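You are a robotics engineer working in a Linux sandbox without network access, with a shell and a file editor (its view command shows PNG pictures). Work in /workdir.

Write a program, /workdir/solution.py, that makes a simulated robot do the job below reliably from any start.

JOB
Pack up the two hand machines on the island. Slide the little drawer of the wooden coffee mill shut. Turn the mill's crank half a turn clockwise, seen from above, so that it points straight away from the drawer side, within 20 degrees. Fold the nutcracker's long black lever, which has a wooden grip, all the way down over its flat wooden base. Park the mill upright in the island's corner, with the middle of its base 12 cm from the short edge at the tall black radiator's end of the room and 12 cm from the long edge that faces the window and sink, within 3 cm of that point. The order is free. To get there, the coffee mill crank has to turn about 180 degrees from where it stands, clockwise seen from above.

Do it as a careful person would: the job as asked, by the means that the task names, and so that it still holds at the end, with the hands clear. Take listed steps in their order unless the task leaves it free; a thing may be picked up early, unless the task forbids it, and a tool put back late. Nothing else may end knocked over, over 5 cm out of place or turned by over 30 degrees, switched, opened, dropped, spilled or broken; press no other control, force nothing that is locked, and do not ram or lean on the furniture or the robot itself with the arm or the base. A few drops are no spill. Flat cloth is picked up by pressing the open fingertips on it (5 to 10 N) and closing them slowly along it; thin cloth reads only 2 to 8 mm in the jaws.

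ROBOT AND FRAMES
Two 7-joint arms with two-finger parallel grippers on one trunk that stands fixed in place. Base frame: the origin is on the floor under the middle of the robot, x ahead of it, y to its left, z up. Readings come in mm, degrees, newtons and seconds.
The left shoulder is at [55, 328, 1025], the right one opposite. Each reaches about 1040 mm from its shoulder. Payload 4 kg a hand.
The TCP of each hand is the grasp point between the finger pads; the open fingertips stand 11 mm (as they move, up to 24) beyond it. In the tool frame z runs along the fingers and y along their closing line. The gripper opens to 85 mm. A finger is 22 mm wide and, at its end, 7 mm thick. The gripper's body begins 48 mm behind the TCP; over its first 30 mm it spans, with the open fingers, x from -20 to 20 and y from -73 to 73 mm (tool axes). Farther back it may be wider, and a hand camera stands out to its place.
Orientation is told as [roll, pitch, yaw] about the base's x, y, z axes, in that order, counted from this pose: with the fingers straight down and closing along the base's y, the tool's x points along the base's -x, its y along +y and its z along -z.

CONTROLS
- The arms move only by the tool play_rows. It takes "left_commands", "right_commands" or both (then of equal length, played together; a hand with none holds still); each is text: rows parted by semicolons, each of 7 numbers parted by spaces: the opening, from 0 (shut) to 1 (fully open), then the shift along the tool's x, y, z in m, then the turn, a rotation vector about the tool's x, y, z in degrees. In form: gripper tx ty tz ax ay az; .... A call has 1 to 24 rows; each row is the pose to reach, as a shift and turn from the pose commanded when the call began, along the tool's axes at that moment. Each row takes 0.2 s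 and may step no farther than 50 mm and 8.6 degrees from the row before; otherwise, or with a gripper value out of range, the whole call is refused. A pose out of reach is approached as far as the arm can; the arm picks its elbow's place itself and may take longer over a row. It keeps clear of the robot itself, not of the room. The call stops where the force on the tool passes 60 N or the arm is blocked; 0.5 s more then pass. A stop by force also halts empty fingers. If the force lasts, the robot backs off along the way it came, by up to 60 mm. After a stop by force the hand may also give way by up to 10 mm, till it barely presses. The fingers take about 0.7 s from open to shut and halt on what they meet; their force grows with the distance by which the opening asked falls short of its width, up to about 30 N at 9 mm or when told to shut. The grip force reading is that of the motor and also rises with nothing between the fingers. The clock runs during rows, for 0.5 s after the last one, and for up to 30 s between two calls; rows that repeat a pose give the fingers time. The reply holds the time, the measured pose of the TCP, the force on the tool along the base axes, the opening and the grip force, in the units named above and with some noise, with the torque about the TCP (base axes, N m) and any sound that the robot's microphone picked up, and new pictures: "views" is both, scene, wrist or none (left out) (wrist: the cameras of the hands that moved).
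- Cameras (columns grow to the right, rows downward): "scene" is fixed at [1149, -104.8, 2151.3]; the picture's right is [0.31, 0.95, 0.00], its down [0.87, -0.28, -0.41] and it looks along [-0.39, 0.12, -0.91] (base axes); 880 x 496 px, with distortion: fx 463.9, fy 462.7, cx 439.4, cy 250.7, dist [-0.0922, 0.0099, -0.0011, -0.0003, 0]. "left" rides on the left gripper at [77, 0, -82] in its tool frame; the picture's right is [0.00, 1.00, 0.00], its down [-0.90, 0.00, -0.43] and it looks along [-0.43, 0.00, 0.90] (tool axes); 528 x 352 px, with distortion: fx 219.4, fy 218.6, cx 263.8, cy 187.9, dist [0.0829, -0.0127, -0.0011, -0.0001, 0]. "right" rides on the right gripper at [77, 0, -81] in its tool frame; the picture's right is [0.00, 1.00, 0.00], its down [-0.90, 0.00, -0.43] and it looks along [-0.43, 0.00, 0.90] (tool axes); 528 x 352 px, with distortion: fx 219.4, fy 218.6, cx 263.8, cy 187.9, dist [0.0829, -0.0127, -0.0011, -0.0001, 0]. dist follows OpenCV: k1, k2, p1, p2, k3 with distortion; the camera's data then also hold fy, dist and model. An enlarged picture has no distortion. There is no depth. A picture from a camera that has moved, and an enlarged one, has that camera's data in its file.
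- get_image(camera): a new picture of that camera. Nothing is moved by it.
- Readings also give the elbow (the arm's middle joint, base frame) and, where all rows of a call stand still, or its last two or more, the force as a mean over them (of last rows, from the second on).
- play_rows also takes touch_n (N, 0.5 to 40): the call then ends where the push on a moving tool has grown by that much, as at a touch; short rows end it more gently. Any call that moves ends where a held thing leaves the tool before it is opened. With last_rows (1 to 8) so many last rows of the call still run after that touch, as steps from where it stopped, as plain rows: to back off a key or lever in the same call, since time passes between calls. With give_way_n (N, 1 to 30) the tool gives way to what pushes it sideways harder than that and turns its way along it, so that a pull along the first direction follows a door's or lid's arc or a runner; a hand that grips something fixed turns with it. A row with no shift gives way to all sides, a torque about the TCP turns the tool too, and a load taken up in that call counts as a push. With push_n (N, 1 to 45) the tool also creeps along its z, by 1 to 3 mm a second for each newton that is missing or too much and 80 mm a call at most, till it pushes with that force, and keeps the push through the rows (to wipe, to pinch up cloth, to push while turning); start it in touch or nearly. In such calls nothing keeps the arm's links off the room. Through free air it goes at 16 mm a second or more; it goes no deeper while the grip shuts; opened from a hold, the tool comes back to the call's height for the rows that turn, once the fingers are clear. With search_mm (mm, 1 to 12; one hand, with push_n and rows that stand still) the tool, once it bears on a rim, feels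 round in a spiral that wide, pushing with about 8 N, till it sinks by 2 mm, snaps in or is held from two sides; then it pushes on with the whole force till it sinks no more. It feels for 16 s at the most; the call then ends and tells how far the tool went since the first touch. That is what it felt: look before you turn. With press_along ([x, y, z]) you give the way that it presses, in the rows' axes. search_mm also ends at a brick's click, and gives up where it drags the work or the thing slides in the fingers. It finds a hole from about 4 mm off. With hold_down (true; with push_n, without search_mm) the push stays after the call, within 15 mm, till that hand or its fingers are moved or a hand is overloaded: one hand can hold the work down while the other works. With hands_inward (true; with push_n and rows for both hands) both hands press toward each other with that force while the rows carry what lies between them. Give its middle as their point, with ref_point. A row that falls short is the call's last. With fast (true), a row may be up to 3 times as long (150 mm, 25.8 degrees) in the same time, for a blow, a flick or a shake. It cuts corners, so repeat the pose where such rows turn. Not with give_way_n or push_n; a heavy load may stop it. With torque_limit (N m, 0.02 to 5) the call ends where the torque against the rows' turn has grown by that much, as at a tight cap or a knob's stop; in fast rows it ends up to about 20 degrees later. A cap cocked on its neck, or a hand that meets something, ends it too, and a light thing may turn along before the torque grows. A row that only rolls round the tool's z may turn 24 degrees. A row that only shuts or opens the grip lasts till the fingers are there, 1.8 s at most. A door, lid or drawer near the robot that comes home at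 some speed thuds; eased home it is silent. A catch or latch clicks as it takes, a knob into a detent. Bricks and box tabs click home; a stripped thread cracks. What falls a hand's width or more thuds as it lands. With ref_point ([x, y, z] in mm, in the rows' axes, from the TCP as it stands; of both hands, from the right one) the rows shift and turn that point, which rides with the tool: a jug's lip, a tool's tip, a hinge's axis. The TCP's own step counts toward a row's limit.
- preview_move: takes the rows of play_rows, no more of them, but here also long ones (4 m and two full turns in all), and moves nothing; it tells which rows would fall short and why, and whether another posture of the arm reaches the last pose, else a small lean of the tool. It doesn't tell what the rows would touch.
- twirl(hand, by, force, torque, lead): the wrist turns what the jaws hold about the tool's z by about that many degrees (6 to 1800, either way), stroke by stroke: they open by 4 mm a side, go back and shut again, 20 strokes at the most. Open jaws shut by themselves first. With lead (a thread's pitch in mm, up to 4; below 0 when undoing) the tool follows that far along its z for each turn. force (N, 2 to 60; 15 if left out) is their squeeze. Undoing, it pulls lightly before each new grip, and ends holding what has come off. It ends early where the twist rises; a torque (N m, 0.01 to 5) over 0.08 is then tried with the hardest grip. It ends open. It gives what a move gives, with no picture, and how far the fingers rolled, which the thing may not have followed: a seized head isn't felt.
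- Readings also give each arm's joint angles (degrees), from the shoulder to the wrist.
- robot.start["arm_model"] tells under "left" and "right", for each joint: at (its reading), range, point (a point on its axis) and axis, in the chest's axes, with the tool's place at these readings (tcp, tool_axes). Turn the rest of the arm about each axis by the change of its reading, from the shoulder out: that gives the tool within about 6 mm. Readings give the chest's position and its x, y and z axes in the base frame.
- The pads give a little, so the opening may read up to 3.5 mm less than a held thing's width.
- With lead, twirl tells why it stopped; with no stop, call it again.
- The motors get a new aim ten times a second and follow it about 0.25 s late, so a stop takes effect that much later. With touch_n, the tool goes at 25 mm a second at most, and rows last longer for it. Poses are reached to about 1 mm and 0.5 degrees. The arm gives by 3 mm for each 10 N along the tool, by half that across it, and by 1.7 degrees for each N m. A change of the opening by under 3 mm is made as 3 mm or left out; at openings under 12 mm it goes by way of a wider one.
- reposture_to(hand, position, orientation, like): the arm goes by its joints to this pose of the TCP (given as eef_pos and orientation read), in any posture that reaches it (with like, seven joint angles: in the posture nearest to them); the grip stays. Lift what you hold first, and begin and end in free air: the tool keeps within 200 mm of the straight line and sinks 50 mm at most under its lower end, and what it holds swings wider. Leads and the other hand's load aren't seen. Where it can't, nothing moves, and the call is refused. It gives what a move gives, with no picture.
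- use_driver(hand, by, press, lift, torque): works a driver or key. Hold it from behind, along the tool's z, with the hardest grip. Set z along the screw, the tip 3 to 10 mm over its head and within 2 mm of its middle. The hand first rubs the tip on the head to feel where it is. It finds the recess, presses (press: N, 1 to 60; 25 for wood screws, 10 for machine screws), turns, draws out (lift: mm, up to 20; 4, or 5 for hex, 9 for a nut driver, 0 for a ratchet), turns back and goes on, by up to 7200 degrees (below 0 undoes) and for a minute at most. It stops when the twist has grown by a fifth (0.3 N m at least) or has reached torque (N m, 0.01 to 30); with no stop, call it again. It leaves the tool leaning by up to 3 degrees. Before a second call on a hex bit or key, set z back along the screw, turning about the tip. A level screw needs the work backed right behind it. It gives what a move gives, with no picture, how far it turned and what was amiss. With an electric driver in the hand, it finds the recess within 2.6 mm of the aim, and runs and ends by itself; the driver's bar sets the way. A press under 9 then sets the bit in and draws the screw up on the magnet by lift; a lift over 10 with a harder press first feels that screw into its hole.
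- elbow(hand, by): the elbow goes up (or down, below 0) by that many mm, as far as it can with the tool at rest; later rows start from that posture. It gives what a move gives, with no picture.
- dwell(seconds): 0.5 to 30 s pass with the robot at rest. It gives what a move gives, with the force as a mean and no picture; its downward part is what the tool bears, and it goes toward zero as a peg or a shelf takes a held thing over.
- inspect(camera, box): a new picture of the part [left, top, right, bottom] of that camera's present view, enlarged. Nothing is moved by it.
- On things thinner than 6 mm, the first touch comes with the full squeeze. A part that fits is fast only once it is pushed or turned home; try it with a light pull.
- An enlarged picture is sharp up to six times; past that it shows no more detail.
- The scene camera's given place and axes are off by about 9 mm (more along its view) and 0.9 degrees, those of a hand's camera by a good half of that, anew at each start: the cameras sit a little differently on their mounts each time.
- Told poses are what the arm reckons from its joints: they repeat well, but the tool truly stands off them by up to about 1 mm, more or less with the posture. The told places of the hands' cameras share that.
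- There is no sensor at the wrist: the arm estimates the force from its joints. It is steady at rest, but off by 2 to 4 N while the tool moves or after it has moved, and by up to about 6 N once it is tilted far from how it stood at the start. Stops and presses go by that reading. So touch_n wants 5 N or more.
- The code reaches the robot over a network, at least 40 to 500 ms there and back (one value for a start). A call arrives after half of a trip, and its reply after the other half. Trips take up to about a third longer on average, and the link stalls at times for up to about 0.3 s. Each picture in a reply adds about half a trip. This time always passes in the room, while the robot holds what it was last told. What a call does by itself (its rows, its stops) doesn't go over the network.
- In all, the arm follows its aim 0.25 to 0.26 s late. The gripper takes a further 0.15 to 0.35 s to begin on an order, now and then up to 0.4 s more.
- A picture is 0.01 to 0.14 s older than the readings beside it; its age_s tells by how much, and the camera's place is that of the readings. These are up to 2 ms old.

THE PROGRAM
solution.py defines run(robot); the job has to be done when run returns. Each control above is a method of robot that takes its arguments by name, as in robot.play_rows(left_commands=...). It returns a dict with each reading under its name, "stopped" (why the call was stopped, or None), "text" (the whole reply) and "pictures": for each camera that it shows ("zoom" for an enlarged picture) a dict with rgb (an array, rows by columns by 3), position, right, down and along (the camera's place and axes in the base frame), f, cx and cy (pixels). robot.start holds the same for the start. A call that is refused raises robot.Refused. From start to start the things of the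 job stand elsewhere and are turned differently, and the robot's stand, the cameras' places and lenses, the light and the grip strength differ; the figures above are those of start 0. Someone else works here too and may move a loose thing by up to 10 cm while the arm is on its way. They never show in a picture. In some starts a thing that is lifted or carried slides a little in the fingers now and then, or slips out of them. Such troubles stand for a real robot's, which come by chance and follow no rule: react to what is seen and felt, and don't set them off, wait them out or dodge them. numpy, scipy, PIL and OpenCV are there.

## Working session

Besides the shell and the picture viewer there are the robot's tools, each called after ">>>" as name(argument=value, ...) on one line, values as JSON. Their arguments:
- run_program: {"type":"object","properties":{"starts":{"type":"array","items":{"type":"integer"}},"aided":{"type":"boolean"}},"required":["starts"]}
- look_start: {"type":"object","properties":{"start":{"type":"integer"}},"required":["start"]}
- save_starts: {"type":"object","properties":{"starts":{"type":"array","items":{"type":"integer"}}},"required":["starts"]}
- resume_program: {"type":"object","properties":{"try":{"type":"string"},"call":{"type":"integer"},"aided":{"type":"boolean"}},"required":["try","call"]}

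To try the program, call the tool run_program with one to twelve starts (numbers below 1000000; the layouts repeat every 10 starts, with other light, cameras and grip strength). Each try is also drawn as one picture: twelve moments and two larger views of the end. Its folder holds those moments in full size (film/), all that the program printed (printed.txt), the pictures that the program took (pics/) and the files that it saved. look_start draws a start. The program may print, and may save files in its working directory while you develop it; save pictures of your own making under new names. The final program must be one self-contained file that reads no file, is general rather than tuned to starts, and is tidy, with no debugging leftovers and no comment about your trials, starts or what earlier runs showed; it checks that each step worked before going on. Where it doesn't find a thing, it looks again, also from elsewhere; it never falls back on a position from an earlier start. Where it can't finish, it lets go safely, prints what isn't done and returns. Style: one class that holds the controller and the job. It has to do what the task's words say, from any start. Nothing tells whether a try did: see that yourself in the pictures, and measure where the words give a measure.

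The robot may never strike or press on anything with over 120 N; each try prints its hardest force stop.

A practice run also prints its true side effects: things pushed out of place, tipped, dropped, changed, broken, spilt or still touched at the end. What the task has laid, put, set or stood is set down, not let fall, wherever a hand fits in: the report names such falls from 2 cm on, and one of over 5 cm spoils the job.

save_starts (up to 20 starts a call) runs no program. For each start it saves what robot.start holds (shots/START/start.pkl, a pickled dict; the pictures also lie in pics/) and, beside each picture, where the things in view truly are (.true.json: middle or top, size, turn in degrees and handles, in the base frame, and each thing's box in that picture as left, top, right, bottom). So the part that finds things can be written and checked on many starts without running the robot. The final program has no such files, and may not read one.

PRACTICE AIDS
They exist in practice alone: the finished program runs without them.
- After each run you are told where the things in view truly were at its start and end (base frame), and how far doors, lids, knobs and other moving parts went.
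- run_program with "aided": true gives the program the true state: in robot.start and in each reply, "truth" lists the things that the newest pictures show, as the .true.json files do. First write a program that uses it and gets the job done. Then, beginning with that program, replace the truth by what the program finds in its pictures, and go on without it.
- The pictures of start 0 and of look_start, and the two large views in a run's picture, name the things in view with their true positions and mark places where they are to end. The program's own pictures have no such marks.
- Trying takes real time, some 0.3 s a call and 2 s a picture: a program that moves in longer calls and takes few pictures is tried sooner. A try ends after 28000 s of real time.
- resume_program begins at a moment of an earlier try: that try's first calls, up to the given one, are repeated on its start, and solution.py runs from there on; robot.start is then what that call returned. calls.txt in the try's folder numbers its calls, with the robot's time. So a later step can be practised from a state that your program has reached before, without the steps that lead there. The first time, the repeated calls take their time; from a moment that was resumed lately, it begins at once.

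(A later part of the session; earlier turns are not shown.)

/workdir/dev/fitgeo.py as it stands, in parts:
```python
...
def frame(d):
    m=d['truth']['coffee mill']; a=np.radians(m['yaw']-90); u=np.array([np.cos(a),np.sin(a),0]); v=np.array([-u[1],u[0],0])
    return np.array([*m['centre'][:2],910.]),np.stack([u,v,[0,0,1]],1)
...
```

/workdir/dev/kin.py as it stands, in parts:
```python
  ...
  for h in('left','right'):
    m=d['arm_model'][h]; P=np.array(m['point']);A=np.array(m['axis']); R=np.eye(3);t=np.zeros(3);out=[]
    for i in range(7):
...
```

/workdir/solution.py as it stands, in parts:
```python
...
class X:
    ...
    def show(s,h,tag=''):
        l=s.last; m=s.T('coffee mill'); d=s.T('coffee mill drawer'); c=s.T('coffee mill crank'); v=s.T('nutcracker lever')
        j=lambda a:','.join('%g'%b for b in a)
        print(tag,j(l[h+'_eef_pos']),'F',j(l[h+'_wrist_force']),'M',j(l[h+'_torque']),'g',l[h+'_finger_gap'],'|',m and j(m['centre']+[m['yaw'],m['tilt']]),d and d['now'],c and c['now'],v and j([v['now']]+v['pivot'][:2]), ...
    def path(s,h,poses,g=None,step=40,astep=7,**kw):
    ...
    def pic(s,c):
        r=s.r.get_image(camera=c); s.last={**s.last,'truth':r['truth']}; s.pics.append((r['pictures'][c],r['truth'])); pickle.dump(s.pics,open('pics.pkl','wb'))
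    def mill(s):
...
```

```bash
cd /workdir
cat > dev/p1_head.py <<'E'
"""Packs up the coffee mill and the nutcracker on the kitchen island.

Solid models of the island and of both machines are matched to the pictures. One
Kalman filter holds their places together with the mounting errors of the cameras.
Every step is planned from that estimate, looked at again from close by, done with
a force guard, and then measured. Lengths are in mm, angles in degrees.
"""
from types import SimpleNamespace

import cv2
import numpy as np
from scipy.spatial import ConvexHull
from scipy.spatial.transform import Rotation

UP = np.array([0.0, 0.0, 1.0])
SIDE = {'left': 1, 'right': -1}
TABLE, DARK, WOOD, BRIGHT = range(4)


def unit(v):
    return v / np.linalg.norm(v, axis=-1, keepdims=True)


def heading(angle):
    """Level unit vectors at these angles from the x axis."""
    a = np.radians(angle)
    return np.stack([np.cos(a), np.sin(a), np.zeros_like(a)], -1)


def turn(axis, angle):
    """Rotation matrices about unit axes; both arguments broadcast."""
    k = np.cross(np.eye(3), np.asarray(axis, float)[..., None, :])
    a = np.radians(angle)[..., None, None]
    return np.eye(3) + np.sin(a) * k + (1 - np.cos(a)) * (k @ k)


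def apply(matrix, vector):
    return (matrix @ vector[..., None])[..., 0]


def wrap(angle):
    return (angle + 180) % 360 - 180


def solid(link, shade, corners, **shape):
    planes = np.unique(ConvexHull(corners).equations.round(5), axis=0)
    return SimpleNamespace(link=link, shade=shade, corners=corners, planes=planes, **shape)


def box(link, shade, xs, ys, zs):
    corners = np.array([[x, y, z] for x in xs for y in ys for z in zs], float)
    return solid(link, shade, corners, axis=None, middle=corners.mean(0), half=np.ptp(corners, axis=0) / 2)


def lathe(link, shade, axis, origin, *profile):
    """A body of revolution, from (distance along the axis, radius) pairs."""
    count = 32 if max(r for _, r in profile) > 20 else 16
    ring = np.roll(heading(np.arange(count) * 360.0 / count), axis + 1, axis=1)
    corners = np.vstack([ring * r + np.eye(3)[axis] * h + origin for h, r in profile])
    return solid(link, shade, corners, axis=axis, middle=np.array(origin, float), profile=np.array(profile, float))


# Each thing stands on the origin of its frame. The mill's x points out of its drawer side,
# the nutcracker's along its base, the island's from the parking corner toward the hob.
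BODY, CRANK, DRAWER, LEVER = 'body', 'crank', 'drawer', 'lever'
MODELS = {
    'mill': [
        box(BODY, DARK, (-65, 65), (-65, 65), (0, 10)),
        box(DRAWER, WOOD, (-30, 55), (-40, 40), (13, 52)),
        box(DRAWER, WOOD, (55, 61), (-43, 43), (11, 55)),
        lathe(DRAWER, DARK, 0, (0, 0, 36), (61, 5), (78, 5)),
        lathe(DRAWER, DARK, 0, (0, 0, 36), (78, 10), (82, 15), (86, 14), (89, 6)),
        box(BODY, WOOD, (-55, 55), (-55, 55), (10, 86)),
        box(BODY, WOOD, (-60, 60), (-60, 60), (86, 94)),
        lathe(BODY, DARK, 2, (0, 0, 0), (94, 18), (108, 31), (125, 40), (149, 45)),
        box(CRANK, DARK, (-6, 84), (-6, 6), (166, 171)),
        lathe(CRANK, BRIGHT, 2, (0, 0, 0), (171, 3), (171.5, 3)),
        lathe(CRANK, WOOD, 2, (78, 0, 0), (171, 5), (188, 5)),
        lathe(CRANK, WOOD, 2, (78, 0, 0), (188, 14), (208, 12), (214, 5))],
    'nutcracker': [
        box(BODY, WOOD, (-16, 274), (-50, 50), (0, 18)),
        box(BODY, DARK, (18, 23), (-40, 40), (18, 24)),
        box(BODY, DARK, (79, 84), (-40, 40), (18, 24)),
        box(BODY, DARK, (18, 84), (-40, -35), (18, 24)),
        box(BODY, DARK, (18, 84), (35, 40), (18, 24)),
        box(BODY, DARK, (-12, 12), (-18, -9), (18, 75)),
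        box(BODY, DARK, (-12, 12), (9, 18), (18, 75)),
        lathe(LEVER, DARK, 2, (50, 0, 0), (-18, 14), (-6, 14)),
        box(LEVER, DARK, (-10, 178), (-8, 8), (-6, 6)),
        lathe(LEVER, WOOD, 0, (0, 0, 0), (178, 12), (268, 12))],
    'island': [
        box(BODY, TABLE, (0, 2000), (-920, 0), (-35, 0)),
        box(BODY, DARK, (712, 1292), (-575, -65), (0, 6))]}
MIDDLE = {'mill': (10, 0, 100), 'nutcracker': (120, 0, 70), 'island': (500, -460, 0)}
EXTENT = {'mill': 170, 'nutcracker': 240, 'island': 800}
HOB = box(BODY, DARK, (712, 1292), (-575, -65), (0, 60))
ISLAND_HEIGHT = 910.0
PARKING_SPOT = np.array([120.0, -120.0, 0.0])
HUB = np.array([2.0, 0.0, 165.0])
CRANK_KNOB = np.array([78.0, 0.0, 202.0])
DRAWER_KNOB = np.array([89.0, 0.0, 36.0])
LEVER_PIVOT = np.array([0.0, 0.0, 58.0])
LEVER_GRIP = np.array([228.0, 0.0, 0.0])

# The estimate: each camera's shift and turn, the island's height, and for each thing x, y, yaw
# and its joints (crank clockwise from the drawer side, drawer opening; lever above level).
SLOTS = {'scene': slice(0, 6), 'left': slice(6, 12), 'right': slice(12, 18), 'top': 18,
         'mill': slice(19, 24), 'nutcracker': slice(24, 28), 'island': slice(28, 31)}
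CRANK_AT, DRAWER_AT, LEVER_AT = 22, 23, 27
UNSURE = 40.0
E
cat > dev/p2_vision.py <<'E'


class PackUp:
    """The controller and the job."""

    def __init__(self, robot):
        self.robot = robot
        self.reading = robot.start
        self.state = np.zeros(31)
        self.state[[SLOTS['top'], DRAWER_AT, LEVER_AT]] = ISLAND_HEIGHT, 50, 75
        spread = [7, 7, 12, 0.7, 0.7, 0.7] + [4, 4, 4, 0.4, 0.4, 0.4] * 2 + [2] + [UNSURE] * 12
        self.covariance = np.diag(np.square(spread))
        self.known = set()
        self.set_up_arms()

    # ---------------------------------------------------------------- models

    @staticmethod
    def frames(thing, state):
        """Rotation and origin of each link of a thing, in the base frame."""
        x, y, yaw, *joints = state[SLOTS[thing]]
        axes, origin = turn(UP, yaw), np.array([x, y, state[SLOTS['top']]])
        links = {BODY: (axes, origin)}
        if thing == 'mill':
            links[CRANK] = turn(UP, yaw - joints[0]), origin
            links[DRAWER] = axes, origin + axes[:, 0] * joints[1]
        elif thing == 'nutcracker':
            links[LEVER] = axes @ turn([0, -1, 0], joints[0]), origin + LEVER_PIVOT
        return links

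    def point(self, thing, local, link=BODY, state=None):
        axes, origin = self.frames(thing, self.state if state is None else state)[link]
        return origin + np.asarray(local, float) @ axes.T

    def over_island(self, points, margin=0.0):
        axes, origin = self.frames('island', self.state)[BODY]
        slab = MODELS['island'][0]
        return np.all(np.abs((points - origin) @ axes - slab.middle)[..., :2] < slab.half[:2] - margin, -1)

    def loosen(self, thing, spread):
        """Admits that a thing may have moved by about this much."""
        index = np.arange(len(self.state))[SLOTS[thing]]
        self.covariance[index, index] += np.square(spread)

    # ---------------------------------------------------------------- pictures

    @staticmethod
    def pixels(picture, points):
        """Where points of the base frame lie in a picture, and whether they do."""
        local = (points - picture['position']) @ np.array([picture[k] for k in ('right', 'down', 'along')]).T
        depth = np.maximum(local[..., 2], 1e-3)
        x, y = np.clip(local[..., 0] / depth, -1.6, 1.6), np.clip(local[..., 1] / depth, -1.6, 1.6)
        k1, k2, p1, p2, k3 = picture.get('dist', np.zeros(5))
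        r2 = x * x + y * y
        gain = 1 + r2 * (k1 + r2 * (k2 + r2 * k3))
        column = picture['cx'] + picture['f'] * (x * gain + 2 * p1 * x * y + p2 * (r2 + 2 * x * x))
        row = picture['cy'] + picture.get('fy', picture['f']) * (y * gain + 2 * p2 * x * y + p1 * (r2 + 2 * y * y))
        height, width = picture['rgb'].shape[:2]
        inside = (local[..., 2] > 0) & (r2 < 2.5) & (column > 1) & (column < width - 2) & (row > 1) & (row < height - 2)
        return column.astype(np.float32), row.astype(np.float32), inside

    def make_view(self, camera, picture, target, extent, grain, plumb=False):
        """Redraws a picture round a target, grain mm to a pixel, facing it or straight down."""
        origin = np.array(picture['position'], float)
        mount = np.array([picture[k] for k in ('right', 'down', 'along')], float)
        along = -UP if plumb else unit(target - origin)
        right = unit(np.cross(mount[1], along))
        axes = np.array([right, np.cross(along, right), along])
        local = axes @ (target - origin)
        size = 12 * int(extent / grain / 6)
        view = SimpleNamespace(camera=camera, origin=origin, mount=mount, axes=axes, grain=grain, size=size,
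                               f=local[2] / grain, centre=size / 2 - local[:2] / grain, range=local[2])
        grid = np.stack(np.meshgrid(np.arange(size), np.arange(size)), -1)
        column, row, inside = self.pixels(picture, origin + 100 * self.rays(view, grid)[1])
        source = picture['rgb'].astype(np.float32)
        source = cv2.GaussianBlur(source, (0, 0), max(0.5, 0.5 * picture['f'] / view.f))
        view.rgb = cv2.remap(source, column, row, cv2.INTER_LINEAR)
        eye, rays = self.rays(view, grid[1::3, 1::3], self.state[SLOTS[camera]])
        hidden = cv2.dilate(self.behind_robot(camera, eye, rays).astype(np.uint8), np.ones((3, 3)))
        view.free = inside & (np.kron(hidden, np.ones((3, 3))) == 0)
        view.ground = eye + rays * ((self.state[SLOTS['top']] - eye[2]) / np.minimum(rays[..., 2:], -1e-3))
        self.weigh_colours(view)
        return view

    def behind_robot(self, camera, eye, rays):
        """Which of these lines of sight meet an arm, a hand or the robot's post."""
        hidden = np.zeros(rays.shape[:-1], bool)
        for centres, radii in [self.body_now(hand, camera != hand) for hand in SIDE] + [self.post]:
            offset = centres - eye
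            least = np.sqrt(np.maximum(np.sum(offset ** 2, -1) - radii ** 2, 1.0))
            hidden |= np.any(rays.astype(np.float32) @ offset.T.astype(np.float32) > least, -1)
        return hidden

    def weigh_colours(self, view):
        """Tells for each pixel how dark and how wooden it is, against the island's top."""
        usable = view.free[1::3, 1::3].copy()
        if 'island' in self.known:
            on_top = usable & self.over_island(view.ground, 15)
            usable = on_top if on_top.sum() > 200 else usable
        samples = view.rgb[1::3, 1::3][usable] if usable.any() else np.ones((1, 3))
        samples = samples[samples.sum(1) >= np.percentile(samples.sum(1), 45)]
        blueness = samples[:, 2] / (samples.sum(1) + 1)
        top = np.median(samples[blueness >= np.percentile(blueness, 30)], 0) + 1
        red, green, blue = np.moveaxis(view.rgb / top, -1, 0).astype(np.float32)
        view.light = (red + green + blue) / 3
        view.warm = cv2.GaussianBlur(np.log((red + green + 0.16) / (2 * blue + 0.16)), (0, 0), 0.7)
        view.ruddy = np.log((red + 0.08) / (green + 0.08))
        wood = np.clip((view.warm - 0.13) / 0.1, -0.7, 1) - np.clip((view.ruddy - 0.45) / 0.1, 0, 1.7)
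        dark = np.clip((0.45 - view.light) / 0.2, -1, 1) - 0.7 * np.clip(wood, 0, 1)
        view.votes = np.dstack([dark, wood, -0.7 * np.clip(np.maximum(dark, wood), 0, 1)]) * view.free[..., None]

    @staticmethod
    def eye(view, error):
        """The view's place and axes, given a mounting error of its camera."""
        if error is None:
            return view.origin, view.axes
        twist = Rotation.from_rotvec(error[3:] @ view.mount, degrees=True).as_matrix()
        return view.origin + error[:3] @ view.mount, view.axes @ twist.T

    def rays(self, view, spots, error=None):
        origin, axes = self.eye(view, error)
        return origin, unit(((spots - view.centre) / view.f) @ axes[:2] + axes[2])

    def projector(self, view, error):
        origin, axes = self.eye(view, error)

        def project(points):
            local = (points - origin) @ axes.T
            return view.centre + view.f * local[..., :2] / np.maximum(local[..., 2:], 10.0)
        return project

    # ---------------------------------------------------------------- coarse matching

    def silhouette(self, view, thing, state, shrink):
        """Draws where a thing would be dark, wooden and bordered by bare top."""
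        project, links = self.projector(view, state[SLOTS[view.camera]]), self.frames(thing, state)
        size = view.size // shrink
        shades = np.zeros((size, size), np.uint8)
        for part in MODELS[thing]:
            axes, origin = links[part.link]
            spots = (project(part.corners @ axes.T + origin) + 0.5) / shrink - 0.5
            cv2.fillConvexPoly(shades, cv2.convexHull((spots * 8).astype(np.int32)), part.shade, shift=3)
        width = 2 * round(12 / view.grain / shrink) + 1
        border = cv2.dilate(shades, np.ones((width, width))).astype(bool) & (shades == 0)
        return np.dstack([shades == DARK, shades == WOOD, border]).astype(np.float32)

    @staticmethod
    def shrunk(image, shrink):
        return cv2.resize(image.astype(np.float32), None, fx=1 / shrink, fy=1 / shrink, interpolation=cv2.INTER_AREA)

    def search(self, view, thing, state, offsets, reach, yaws, shrink):
        """The best state within reach of any offset, at any of the changes of yaw."""
        pad = int(reach / view.grain / shrink) + 1
        votes = np.pad(self.shrunk(view.votes, shrink), ((pad, pad), (pad, pad), (0, 0)))
        first, error = SLOTS[thing].start, state[SLOTS[view.camera]]
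        middle = self.point(thing, MIDDLE[thing], state=state)
        best_score, best = -np.inf, state
        for offset in offsets:
            for yaw in yaws:
                trial = state.copy()
                trial[first + 2] += yaw
                trial[first:first + 2] += (middle - self.point(thing, MIDDLE[thing], state=trial))[:2] + offset
                shape = self.silhouette(view, thing, trial, shrink)
                left, top, width, height = cv2.boundingRect(shape.any(-1).astype(np.uint8))
                if width * height == 0:
                    continue
                scores = cv2.matchTemplate(votes[top:top + height + 2 * pad, left:left + width + 2 * pad],
                                           shape[top:top + height, left:left + width], cv2.TM_CCORR)
                _, score, _, peak = cv2.minMaxLoc(scores)
                if score > best_score:
                    anchor = self.point(thing, MIDDLE[thing], state=trial)
                    spot = self.projector(view, error)(anchor) + (np.array(peak) - pad) * shrink
                    eye, ray = self.rays(view, spot, error)
                    shift = (eye + ray * (anchor[2] - eye[2]) / min(ray[2], -0.05) - anchor)[:2]
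                    trial[first:first + 2] += shift * min(1.0, 1.5 * reach / (np.linalg.norm(shift) + 1e-6))
                    best_score, best = score, trial
        return best

    def read_joints(self, view, thing, state):
        """Tries all settings of a thing's joints; what is hidden keeps its setting."""
        votes = self.shrunk(view.votes, 2)
        habit = 120 / (2 * view.grain) ** 2

        def best(state, index, values, quarters=(0,)):
            trials, scores = [], []
            for quarter in quarters:
                for value in values:
                    trial = state.copy()
                    trial[index] = value
                    if quarter:
                        trial[[SLOTS[thing].start + 2, CRANK_AT]] += quarter
                    change = min(abs(wrap(value - self.state[index])) / 15, 1.0) + abs(quarter) / 90
                    trials.append(trial)
                    scores.append(np.sum(self.silhouette(view, thing, trial, 2)[..., :2] * votes[..., :2]) - habit * change)
            return trials[int(np.argmax(scores))]

        if thing == 'nutcracker':
            return best(state, LEVER_AT, np.arange(0, 78, 3.0))
        state = best(state, CRANK_AT, state[CRANK_AT] + np.arange(0, 360, 5.0))
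        state = best(state, DRAWER_AT, np.arange(0, 71, 5.0), (0, 90, -90, 180))
        state[CRANK_AT] = wrap(state[CRANK_AT] - 90) + 90
        return state

    # ---------------------------------------------------------------- fine matching

    def shade_seen(self, view, thing, state, spots):
        """The shade of the model's nearest part at these spots of a view, or -1."""
        eye, rays = self.rays(view, spots, state[SLOTS[view.camera]])
        links = self.frames(thing, state)
        nearest, shade = np.full(len(spots), np.inf), np.full(len(spots), -1)
        for part in MODELS[thing]:
            axes, origin = links[part.link]
            slope = rays @ axes @ part.planes[:, :3].T
            height = part.planes[:, :3] @ ((eye - origin) @ axes) + part.planes[:, 3]
            reach = -height / np.where(np.abs(slope) < 1e-9, 1e-9, slope)
            enter, leave = np.where(slope < 0, reach, 0).max(1), np.where(slope >= 0, reach, np.inf).min(1)
            hit = (enter < leave) & (enter < nearest)
            nearest[hit], shade[hit] = enter[hit], part.shade
        return shade

    def outline(self, view, thing, state):
        """Points on the model's edges that part two shades and are in plain sight."""
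        project, links = self.projector(view, state[SLOTS[view.camera]]), self.frames(thing, state)
        rows = []
        for number, part in enumerate(MODELS[thing]):
            axes, origin = links[part.link]
            spots = project(part.corners @ axes.T + origin)
            ring = cv2.convexHull(spots.astype(np.float32), returnPoints=False).ravel()
            ring = np.append(ring, ring[0])
            sides = np.diff(spots[ring], axis=0)
            run = np.append(0, np.cumsum(np.linalg.norm(sides, axis=1)))
            marks = np.arange(1.5, run[-1], max(3.0, run[-1] / 600))
            local = np.stack([np.interp(marks, run, part.corners[ring, k]) for k in range(3)], -1)
            tangent = unit(sides[np.searchsorted(run, marks) - 1])
            rows.append(np.column_stack([local, project(local @ axes.T + origin), tangent[:, 1], -tangent[:, 0],
                                         np.full(len(marks), number)]))
        rows = np.vstack(rows)
        rows = rows[np.all((rows[:, 3:5] > 4) & (rows[:, 3:5] < view.size - 5), 1)]
        spots, normals, parts = rows[:, 3:5], rows[:, 5:7], rows[:, 7].astype(int)
        inner = np.array([part.shade for part in MODELS[thing]])[parts]
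        outer = self.shade_seen(view, thing, state, spots + 0.5 * normals)
        keep = (self.shade_seen(view, thing, state, spots - 0.5 * normals) == inner) & (outer != inner)
        keep &= self.shade_seen(view, thing, state, spots + 2 * normals) == outer
        for step in (-3, 3):
            column, row = np.round(spots + step * normals).astype(int).T
            keep &= view.free[row, column]
        return SimpleNamespace(local=rows[keep, :3], spots=spots[keep], normals=normals[keep], inner=inner[keep],
                               outer=outer[keep], links=np.array([part.link for part in MODELS[thing]])[parts[keep]])

    @staticmethod
    def find_edges(view, outline, span):
        """For each outline point, how far out the matching edge lies, and how strong it is."""
        steps = np.arange(-span - 1, span + 1.1, 0.5)
        grid = (outline.spots[:, None] + steps[:, None] * outline.normals[:, None]).astype(np.float32)

        def slope(image):
            profile = cv2.remap(image, grid, None, cv2.INTER_LINEAR, borderMode=cv2.BORDER_REPLICATE)
            return (profile[:, 4:] - profile[:, :-4]) / 2

        light, warm = slope(np.sqrt(view.light + 0.1)) / 0.025, slope(view.warm) / 0.015
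        inner, outer = outline.inner[:, None], outline.outer[:, None]
        strength = np.select([inner == DARK, outer == DARK, inner == WOOD],
                             [light, -light, np.where(warm < -0.5, np.hypot(warm, light), 0)],
                             np.hypot(light, slope(view.ruddy) / 0.012))
        steps = steps[2:-2]
        peak = np.clip(np.argmax(strength * (1 - 0.4 * (steps / span) ** 2), 1), 1, len(steps) - 2)
        before, at, after = (strength[np.arange(len(peak)), peak + k] for k in (-1, 0, 1))
        return steps[peak] + 0.5 * np.clip((after - before) / np.maximum(2 * (2 * at - before - after), 1e-6), -1, 1), at

    def fit(self, view, thing, state):
        """Pulls the model onto the picture's edges; gives the state and what the picture says of it."""
        state, start = state.copy(), state.copy()
        own, lens = (np.arange(len(state))[SLOTS[name]] for name in (thing, view.camera))
        free = np.concatenate([own, lens])
        hold = np.concatenate([np.full(len(own), 12.0), np.sqrt(np.diag(self.covariance)[lens]) + [1, 1, 1, 0.1, 0.1, 0.1]])
        for span in (9, 7, 5, 4, 3, 3):
            outline = self.outline(view, thing, state)
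            if len(outline.spots) < 40:
                return None
            offsets, strength = self.find_edges(view, outline, span)

            def across(trial):
                points = np.zeros_like(outline.local)
                for link, (axes, origin) in self.frames(thing, trial).items():
                    points[outline.links == link] = outline.local[outline.links == link] @ axes.T + origin
                spots = self.projector(view, trial[SLOTS[view.camera]])(points)
                return np.sum((spots - outline.spots) * outline.normals, 1)

            slopes = np.zeros((len(offsets), len(state)))
            for index in [*free, SLOTS['top']]:
                slopes[:, index] = across(state + 0.05 * np.eye(len(state))[index]) / 0.05
            step = np.zeros(len(state))
            for _ in range(6):
                misfit = offsets - slopes @ step
                weights = np.clip(strength - 0.7, 0, 1) / (1 + (3.5 * misfit / span) ** 2) ** 2 / 2.5 ** 2
                weighted = slopes[:, free].T * weights
                step[free] = np.linalg.solve(weighted @ slopes[:, free] + np.diag(hold ** -2),
                                             weighted @ offsets + (start - state)[free] * hold ** -2)
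            state += step
        agrees = (strength > 1) & (np.abs(misfit) < 1.5)
        return SimpleNamespace(state=state, view=view, information=(slopes.T * weights) @ slopes,
                               pull=slopes.T @ (weights * misfit), share=agrees.mean(), count=agrees.sum(),
                               seen={link: np.sum(agrees & (outline.links == link)) for link in set(outline.links)})

    def absorb(self, thing, fit):
        """Merges a fit into the estimate; a thing that stands elsewhere now starts afresh."""
        size, lens = len(self.state), SLOTS[fit.view.camera]
        wobble = np.diag(np.square([0.7, 0.7, 0.7 + 0.004 * fit.view.range] + [0.04 if fit.view.camera == 'scene' else 0.2] * 3))
        leak = fit.information[:, lens] @ np.linalg.inv(fit.information[lens, lens] + np.linalg.inv(wobble))
        information, pull = fit.information - leak @ fit.information[lens], fit.pull - leak @ fit.pull[lens]

        def merge(prior, covariance):
            certainty = np.linalg.inv(covariance)
            after = np.linalg.inv(certainty + information)
            step = after @ (pull + certainty @ (prior - fit.state))
            drift = fit.state + step - prior
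            return drift @ certainty @ drift + step @ information @ step - 2 * pull @ step, fit.state + step, after

        own = np.arange(size)[SLOTS[thing]]
        prior, covariance = self.state.copy(), self.covariance.copy()
        prior[own] = fit.state[own]
        covariance[own], covariance[:, own] = 0, 0
        covariance[own, own] = UNSURE ** 2
        afresh, steady = merge(prior, covariance), merge(self.state, self.covariance)
        moved = thing not in self.known or steady[0] > afresh[0] + 30
        _, self.state, self.covariance = afresh if moved else steady
        self.known.add(thing)

    # ---------------------------------------------------------------- finding things

    def find_island(self, picture):
        """Finds the top by its hob and its edges; the parking corner is left of the way to the hob."""
        ahead = np.array(picture['along'])
        target = picture['position'] + ahead * (self.state[SLOTS['top']] - picture['position'][2]) / ahead[2]
        view = self.make_view('scene', picture, target, 1500, 5.0, plumb=True)
        free = self.shrunk(view.free, 2)
        dark = self.shrunk(np.clip((0.35 - view.light) / 0.15, -1, 1), 2)
        pale = self.shrunk(np.clip(1 - np.abs(view.light - 1.05) / 0.35, -1, 1)
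                           + np.clip(1 - np.abs(view.ruddy - 0.01) / 0.04, -1, 1), 2) / 2
        votes = np.pad(np.dstack([dark * free, pale * free]), ((60, 60), (60, 60), (0, 0)))
        slab, hob = MODELS['island']
        centre = np.array([700.0, -460.0, 0.0])
        grid = np.stack(np.meshgrid(np.arange(-110, 111), np.arange(-110, 111)), -1) * 10.0 @ view.axes[:2]
        best_score, state = -np.inf, self.state.copy()
        for yaw in np.arange(0, 360, 4.0):
            local = grid @ turn(UP, yaw) + centre
            beyond_top, beyond_hob = (np.max(np.abs(local - p.middle)[..., :2] - p.half[:2], -1) for p in (slab, hob))
            bare = (beyond_top < 0) & (beyond_hob > 0)
            shape = np.dstack([1.5 * (beyond_hob < 0) - 1.5 * (bare & (beyond_hob < 70)),
                               1.0 * bare - 1.5 * ((beyond_top > 0) & (beyond_top < 150))]) * (local[..., :1] < 1500)
            _, score, _, peak = cv2.minMaxLoc(cv2.matchTemplate(votes, shape.astype(np.float32), cv2.TM_CCORR))
            if score > best_score:
                eye, ray = self.rays(view, (np.array(peak) + 50) * 2 + 0.5, state[SLOTS['scene']])
                spot = eye + ray * (target[2] - eye[2]) / ray[2] - turn(UP, yaw) @ centre
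                best_score, state[SLOTS['island']] = score, (spot[0], spot[1], yaw)
        fit = self.fit(view, 'island', state)
        if fit:
            middle = self.point('island', MIDDLE['island'], state=fit.state)
            fit = self.fit(self.make_view('scene', picture, middle, EXTENT['island'], 2.5, plumb=True), 'island', fit.state)
        if fit and fit.share > 0.6 and fit.count > 200:
            self.absorb('island', fit)
        return 'island' in self.known

    def match(self, thing, camera, picture, state, reach, all_round=False):
        """Looks for a thing within reach of where a state puts it; gives the fit if it is good."""
        middle = self.point(thing, MIDDLE[thing], state=state)
        distance = np.linalg.norm(middle - picture['position'])
        grain = max(1.0, 0.8 * distance / picture['f'])
        view = self.make_view(camera, picture, middle, EXTENT[thing] + reach, grain)
        shrink = 3 if grain < 1.5 else 2
        if reach > 0:
            stride = min(reach, distance / 10)
            marks = np.arange(-round(reach / stride / 2), round(reach / stride / 2) + 0.5) * 2 * stride
            yaws = np.arange(-180, 180, 10.0) if all_round else np.arange(-30, 31, 10.0)
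            state = self.search(view, thing, state, [(a, b) for a in marks for b in marks], stride, yaws, 2 * shrink)
        for _ in range(2):
            state = self.search(view, thing, state, [(0, 0)], 12, np.arange(-6, 7, 3.0), shrink)
            state = self.read_joints(view, thing, state)
        fit = self.fit(view, thing, state)
        return fit if fit and fit.share > 0.55 and fit.count * grain > 130 else None

    def spot_anywhere(self, thing, camera, picture):
        """Searches a picture for a thing all over the island's end."""
        middle = self.point('island', (380, -460, MIDDLE[thing][2]))
        view = self.make_view(camera, picture, middle, 750, 3.0, plumb=True)
        view.votes *= np.kron(self.over_island(view.ground, -120), np.ones((3, 3)))[..., None]
        state = self.state.copy()
        state[SLOTS[thing].start:SLOTS[thing].start + 2] += (middle - self.point(thing, MIDDLE[thing]))[:2]
        offsets = self.point('island', [(u, v, 0) for u in (130, 380, 630) for v in (-130, -350, -570, -790)]) - middle
        state = self.search(view, thing, state, offsets[:, :2], 140, np.arange(0, 360, 10.0), 2)
        return self.match(thing, camera, picture, state, 20)
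E
cat > dev/p3_motion.py <<'E'

    # ---------------------------------------------------------------- the arms' shape

    def set_up_arms(self):
        chest = np.array(self.reading['chest position'], float)
        self.shoulder = {}
        for hand, arm in self.reading['arm_model'].items():
            joints = np.array(arm['point'], float)
            self.shoulder[hand] = chest + [*joints[0, :2], joints[1, 2]]
            self.upper_arm, self.forearm, self.hand_length = np.linalg.norm(
                np.diff([joints[1], joints[3], joints[5], arm['tcp']], axis=0), axis=1)
        self.post = chest + np.outer(np.arange(-150, 1000, 40), UP) + [POST_AHEAD, 0, 0], np.full(29, 40.0)
        self.aim = {hand: self.pose(hand) for hand in SIDE}
        self.opening = {hand: FULL_OPENING for hand in SIDE}

    def pose(self, hand):
        attitude = Rotation.from_euler('xyz', self.reading[f'{hand}_orientation'], degrees=True)
        return np.array(self.reading[f'{hand}_eef_pos'], float), attitude.as_matrix() @ TOOL_AT_REST

    @staticmethod
    def hand_balls(gap, with_camera=True):
        """Balls (x, y, z, radius) that fill the hand, in the tool frame."""
        rise = np.sqrt(57.15 ** 2 - (gap / 2 - 4.9) ** 2) - 43
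        inner, outer, knuckle = (gap / 2 + 8, rise - 34), (gap / 2 + 25, rise - 40), (60, -63 - 0.28 * gap)
        rods = [(x, (gap / 2 + 3.5, rise + 7.5), (gap / 2 + 3.5, rise - 24), 4, 6) for x in (-7.5, 0, 7.5)]
        rods += [(x, (gap / 2 + 10, rise - 10), inner, 6, 3) for x in (-4, 4)]
        rods += [(x, inner, (13, -77), 8, 5) for x in (-12, 12)]
        rods += [(0, inner, outer, 11, 2)] + [(x, outer, knuckle, 9, 4) for x in (-5, 5)]
        balls = [(x, side * y, z, radius) for x, start, end, radius, count in rods
                 for y, z in np.linspace(start, end, count) for side in (-1, 1)]
        balls += [(0, y, -82, 22) for y in (-45, -22, 0, 22, 45)] + [(0, 0, -112, 42)]
        if with_camera:
            balls += [(0, 0, z, 47) for z in (-150, -190, -230, -270, -310)]
            balls += [(80, y, -97, 30) for y in (-12, 12)] + [(55, 0, -130, 30)]
        return np.array(balls, float)

    def body(self, hand, elbow, position, axes, gap, with_camera=True):
        """Centres and radii of balls that fill an arm and its hand, for any number of poses."""
        balls = self.hand_balls(gap, with_camera)
        wrist = position - self.hand_length * axes[..., 2]
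        upper, fore = np.linspace(0, 1, 8)[:, None], np.linspace(0, 1, 7)[1:-1, None]
        centres = [position[..., None, :] + balls[:, :3] @ np.swapaxes(axes, -1, -2),
                   self.shoulder[hand] * (1 - upper) + elbow[..., None, :] * upper,
                   elbow[..., None, :] * (1 - fore) + wrist[..., None, :] * fore]
        return np.concatenate(centres, -2), np.append(balls[:, 3], np.full(13, 58.0))

    def body_now(self, hand, with_camera=True):
        return self.body(hand, np.array(self.reading[f'{hand}_elbow'], float), *self.pose(hand),
                         max(0.0, self.reading[f'{hand}_finger_gap']), with_camera)
E
cat >> dev/p1_head.py <<'E'

TOOL_AT_REST = np.diag([-1.0, 1.0, -1.0])
FULL_OPENING = 85.0
POST_AHEAD = 0.0
E
cat > dev/tv.py <<'E'
import sys,json,pickle,time,os
os.chdir('/workdir')
exec(''.join(open(f'dev/{n}.py').read() for n in ('p1_head','p2_vision','p3_motion','p4_job') if os.path.exists(f'dev/{n}.py')))
np.set_printoptions(precision=1,suppress=True,linewidth=200)
def truth_state(T,s):
    T={x['name']:x for x in T}; s=s.copy()
    m=T.get('coffee mill')
    if m: s[19:22]=*m['centre'][:2],m['yaw']-90
    if 'coffee mill crank' in T: s[22]=T['coffee mill crank']['now']-90
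    if 'coffee mill drawer' in T: s[23]=T['coffee mill drawer']['now']
    l=T.get('nutcracker lever')
    if l:
        n=T.get('bench nutcracker')
        s[24:28]=*l['pivot'][:2],n['yaw'] if n else np.degrees(np.arctan2(l['axis'][1],l['axis'][0]))+90,l['now']
    i=T.get('island far end')
    if i: s[28:31]=*(np.array(i['top'])+turn(UP,i['yaw']-90)@[-360,460,0])[:2],i['yaw']-90
    return s
def diff(a,b):
    d=a-b; d[[21,22,26,30]]=wrap(d[[21,22,26,30]]); return d
def draw(J,view,thing,state,z=2,gam=.7):
    im=(255*(np.clip(view.rgb,0,255)/255)**gam); im[~view.free]=im[~view.free]*.7+[0,0,70]
    im=cv2.resize(im.astype(np.uint8),None,fx=z,fy=z,interpolation=cv2.INTER_CUBIC)
    o=J.outline(view,thing,state)
    if len(o.spots):
        off,st=J.find_edges(view,o,3)
        for p,a,b in zip(o.spots,off,st): cv2.circle(im,tuple((((p+.5)*z-.5)*8).astype(int).tolist()),6,(0,255,0) if b>1 and abs(a)<1.5 else (255,0,0),-1,cv2.LINE_AA,3)
    return im
def sheet(ims,n,size,fn='pics/z.png'):
    ims=[cv2.resize(i,(size,size),interpolation=cv2.INTER_AREA) for i in ims]
    ims+=[ims[0]*0]*(-len(ims)%n)
    cv2.imwrite(fn,np.vstack([np.hstack(ims[i:i+n]) for i in range(0,len(ims),n)])[...,::-1])
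def load(i):
    d=pickle.load(open(f'shots/{i}/start.pkl','rb')); J=PackUp(SimpleNamespace(start=d))
    return J,d,truth_state(json.load(open(f'shots/{i}/pics/000_scene.true.json'))['things'],J.state)
E
cat > dev/t1.py <<'E'
exec(open('/workdir/dev/tv.py').read())
ims=[]
for i in map(int,sys.argv[1:]):
    J,d,T=load(i); p=d['pictures']['scene']; t=time.time()
    fits=[]; f0=J.fit
    def f(*a):
        r=f0(*a); fits.append((a,r)); return r
    J.fit=f
    ok=J.find_island(p); t1=time.time()-t; r=fits[-1][1]; s=f'{i} isl {ok} {diff(J.state,T)[28:]} {r and (round(r.share,2),int(r.count))} {t1:.1f}s'
    ims.append(draw(J,fits[-1][0][0],'island',r.state if r else fits[-1][0][2],1))
    for th in ('mill','nutcracker'):
        t=time.time(); r=J.spot_anywhere(th,'scene',p)
        if r: J.absorb(th,r)
        q=fits[-1][1]
        s+=f' | {bool(r)} {diff(J.state,T)[SLOTS[th]]} {q and (round(q.share,2),int(q.count))} {time.time()-t:.1f}s'
        ims.append(draw(J,fits[-1][0][0],th,q.state if q else fits[-1][0][2],3))
    print(s.replace('np.float64',''),flush=True)
sheet(ims[:12],6,330)
E
python3 dev/t1.py 0 6 8 13
```

```text
0 isl True [-19.  -12.8   0.8] ((0.63), 377) 3.6s | True [-23.1 -13.7   0.1   0.5  -1.6] ((0.84), 162) 2.9s | True [-18.1 -12.4   0.5   1.2] ((0.83), 192) 3.1s
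6 isl True [-0.2  6.5 -0.2] ((0.74), 400) 3.2s | True [-4.3  5.1 -0.3 -0.9  1.9] ((0.97), 201) 2.9s | True [-5.8  5.   0.3 -0.8] ((0.72), 188) 2.8s
8 isl False [-968.7 -530.8   45. ] ((0.08), 45) 2.9s | True [ 4.5  0.8 -0.5 -0.4  0.3] ((0.93), 228) 2.9s | False [-795.   322.   -45.     0.1] ((0.14), 43) 2.6s
13 isl False [-71.2 551.3 -45. ] ((0.42), 209) 2.9s | True [-5.3 -7.6  0.1 -0.5 -2. ] ((0.58), 155) 3.1s | True [ -8.1 -11.5   0.3  -0.7] ((0.65), 222) 2.8s
```

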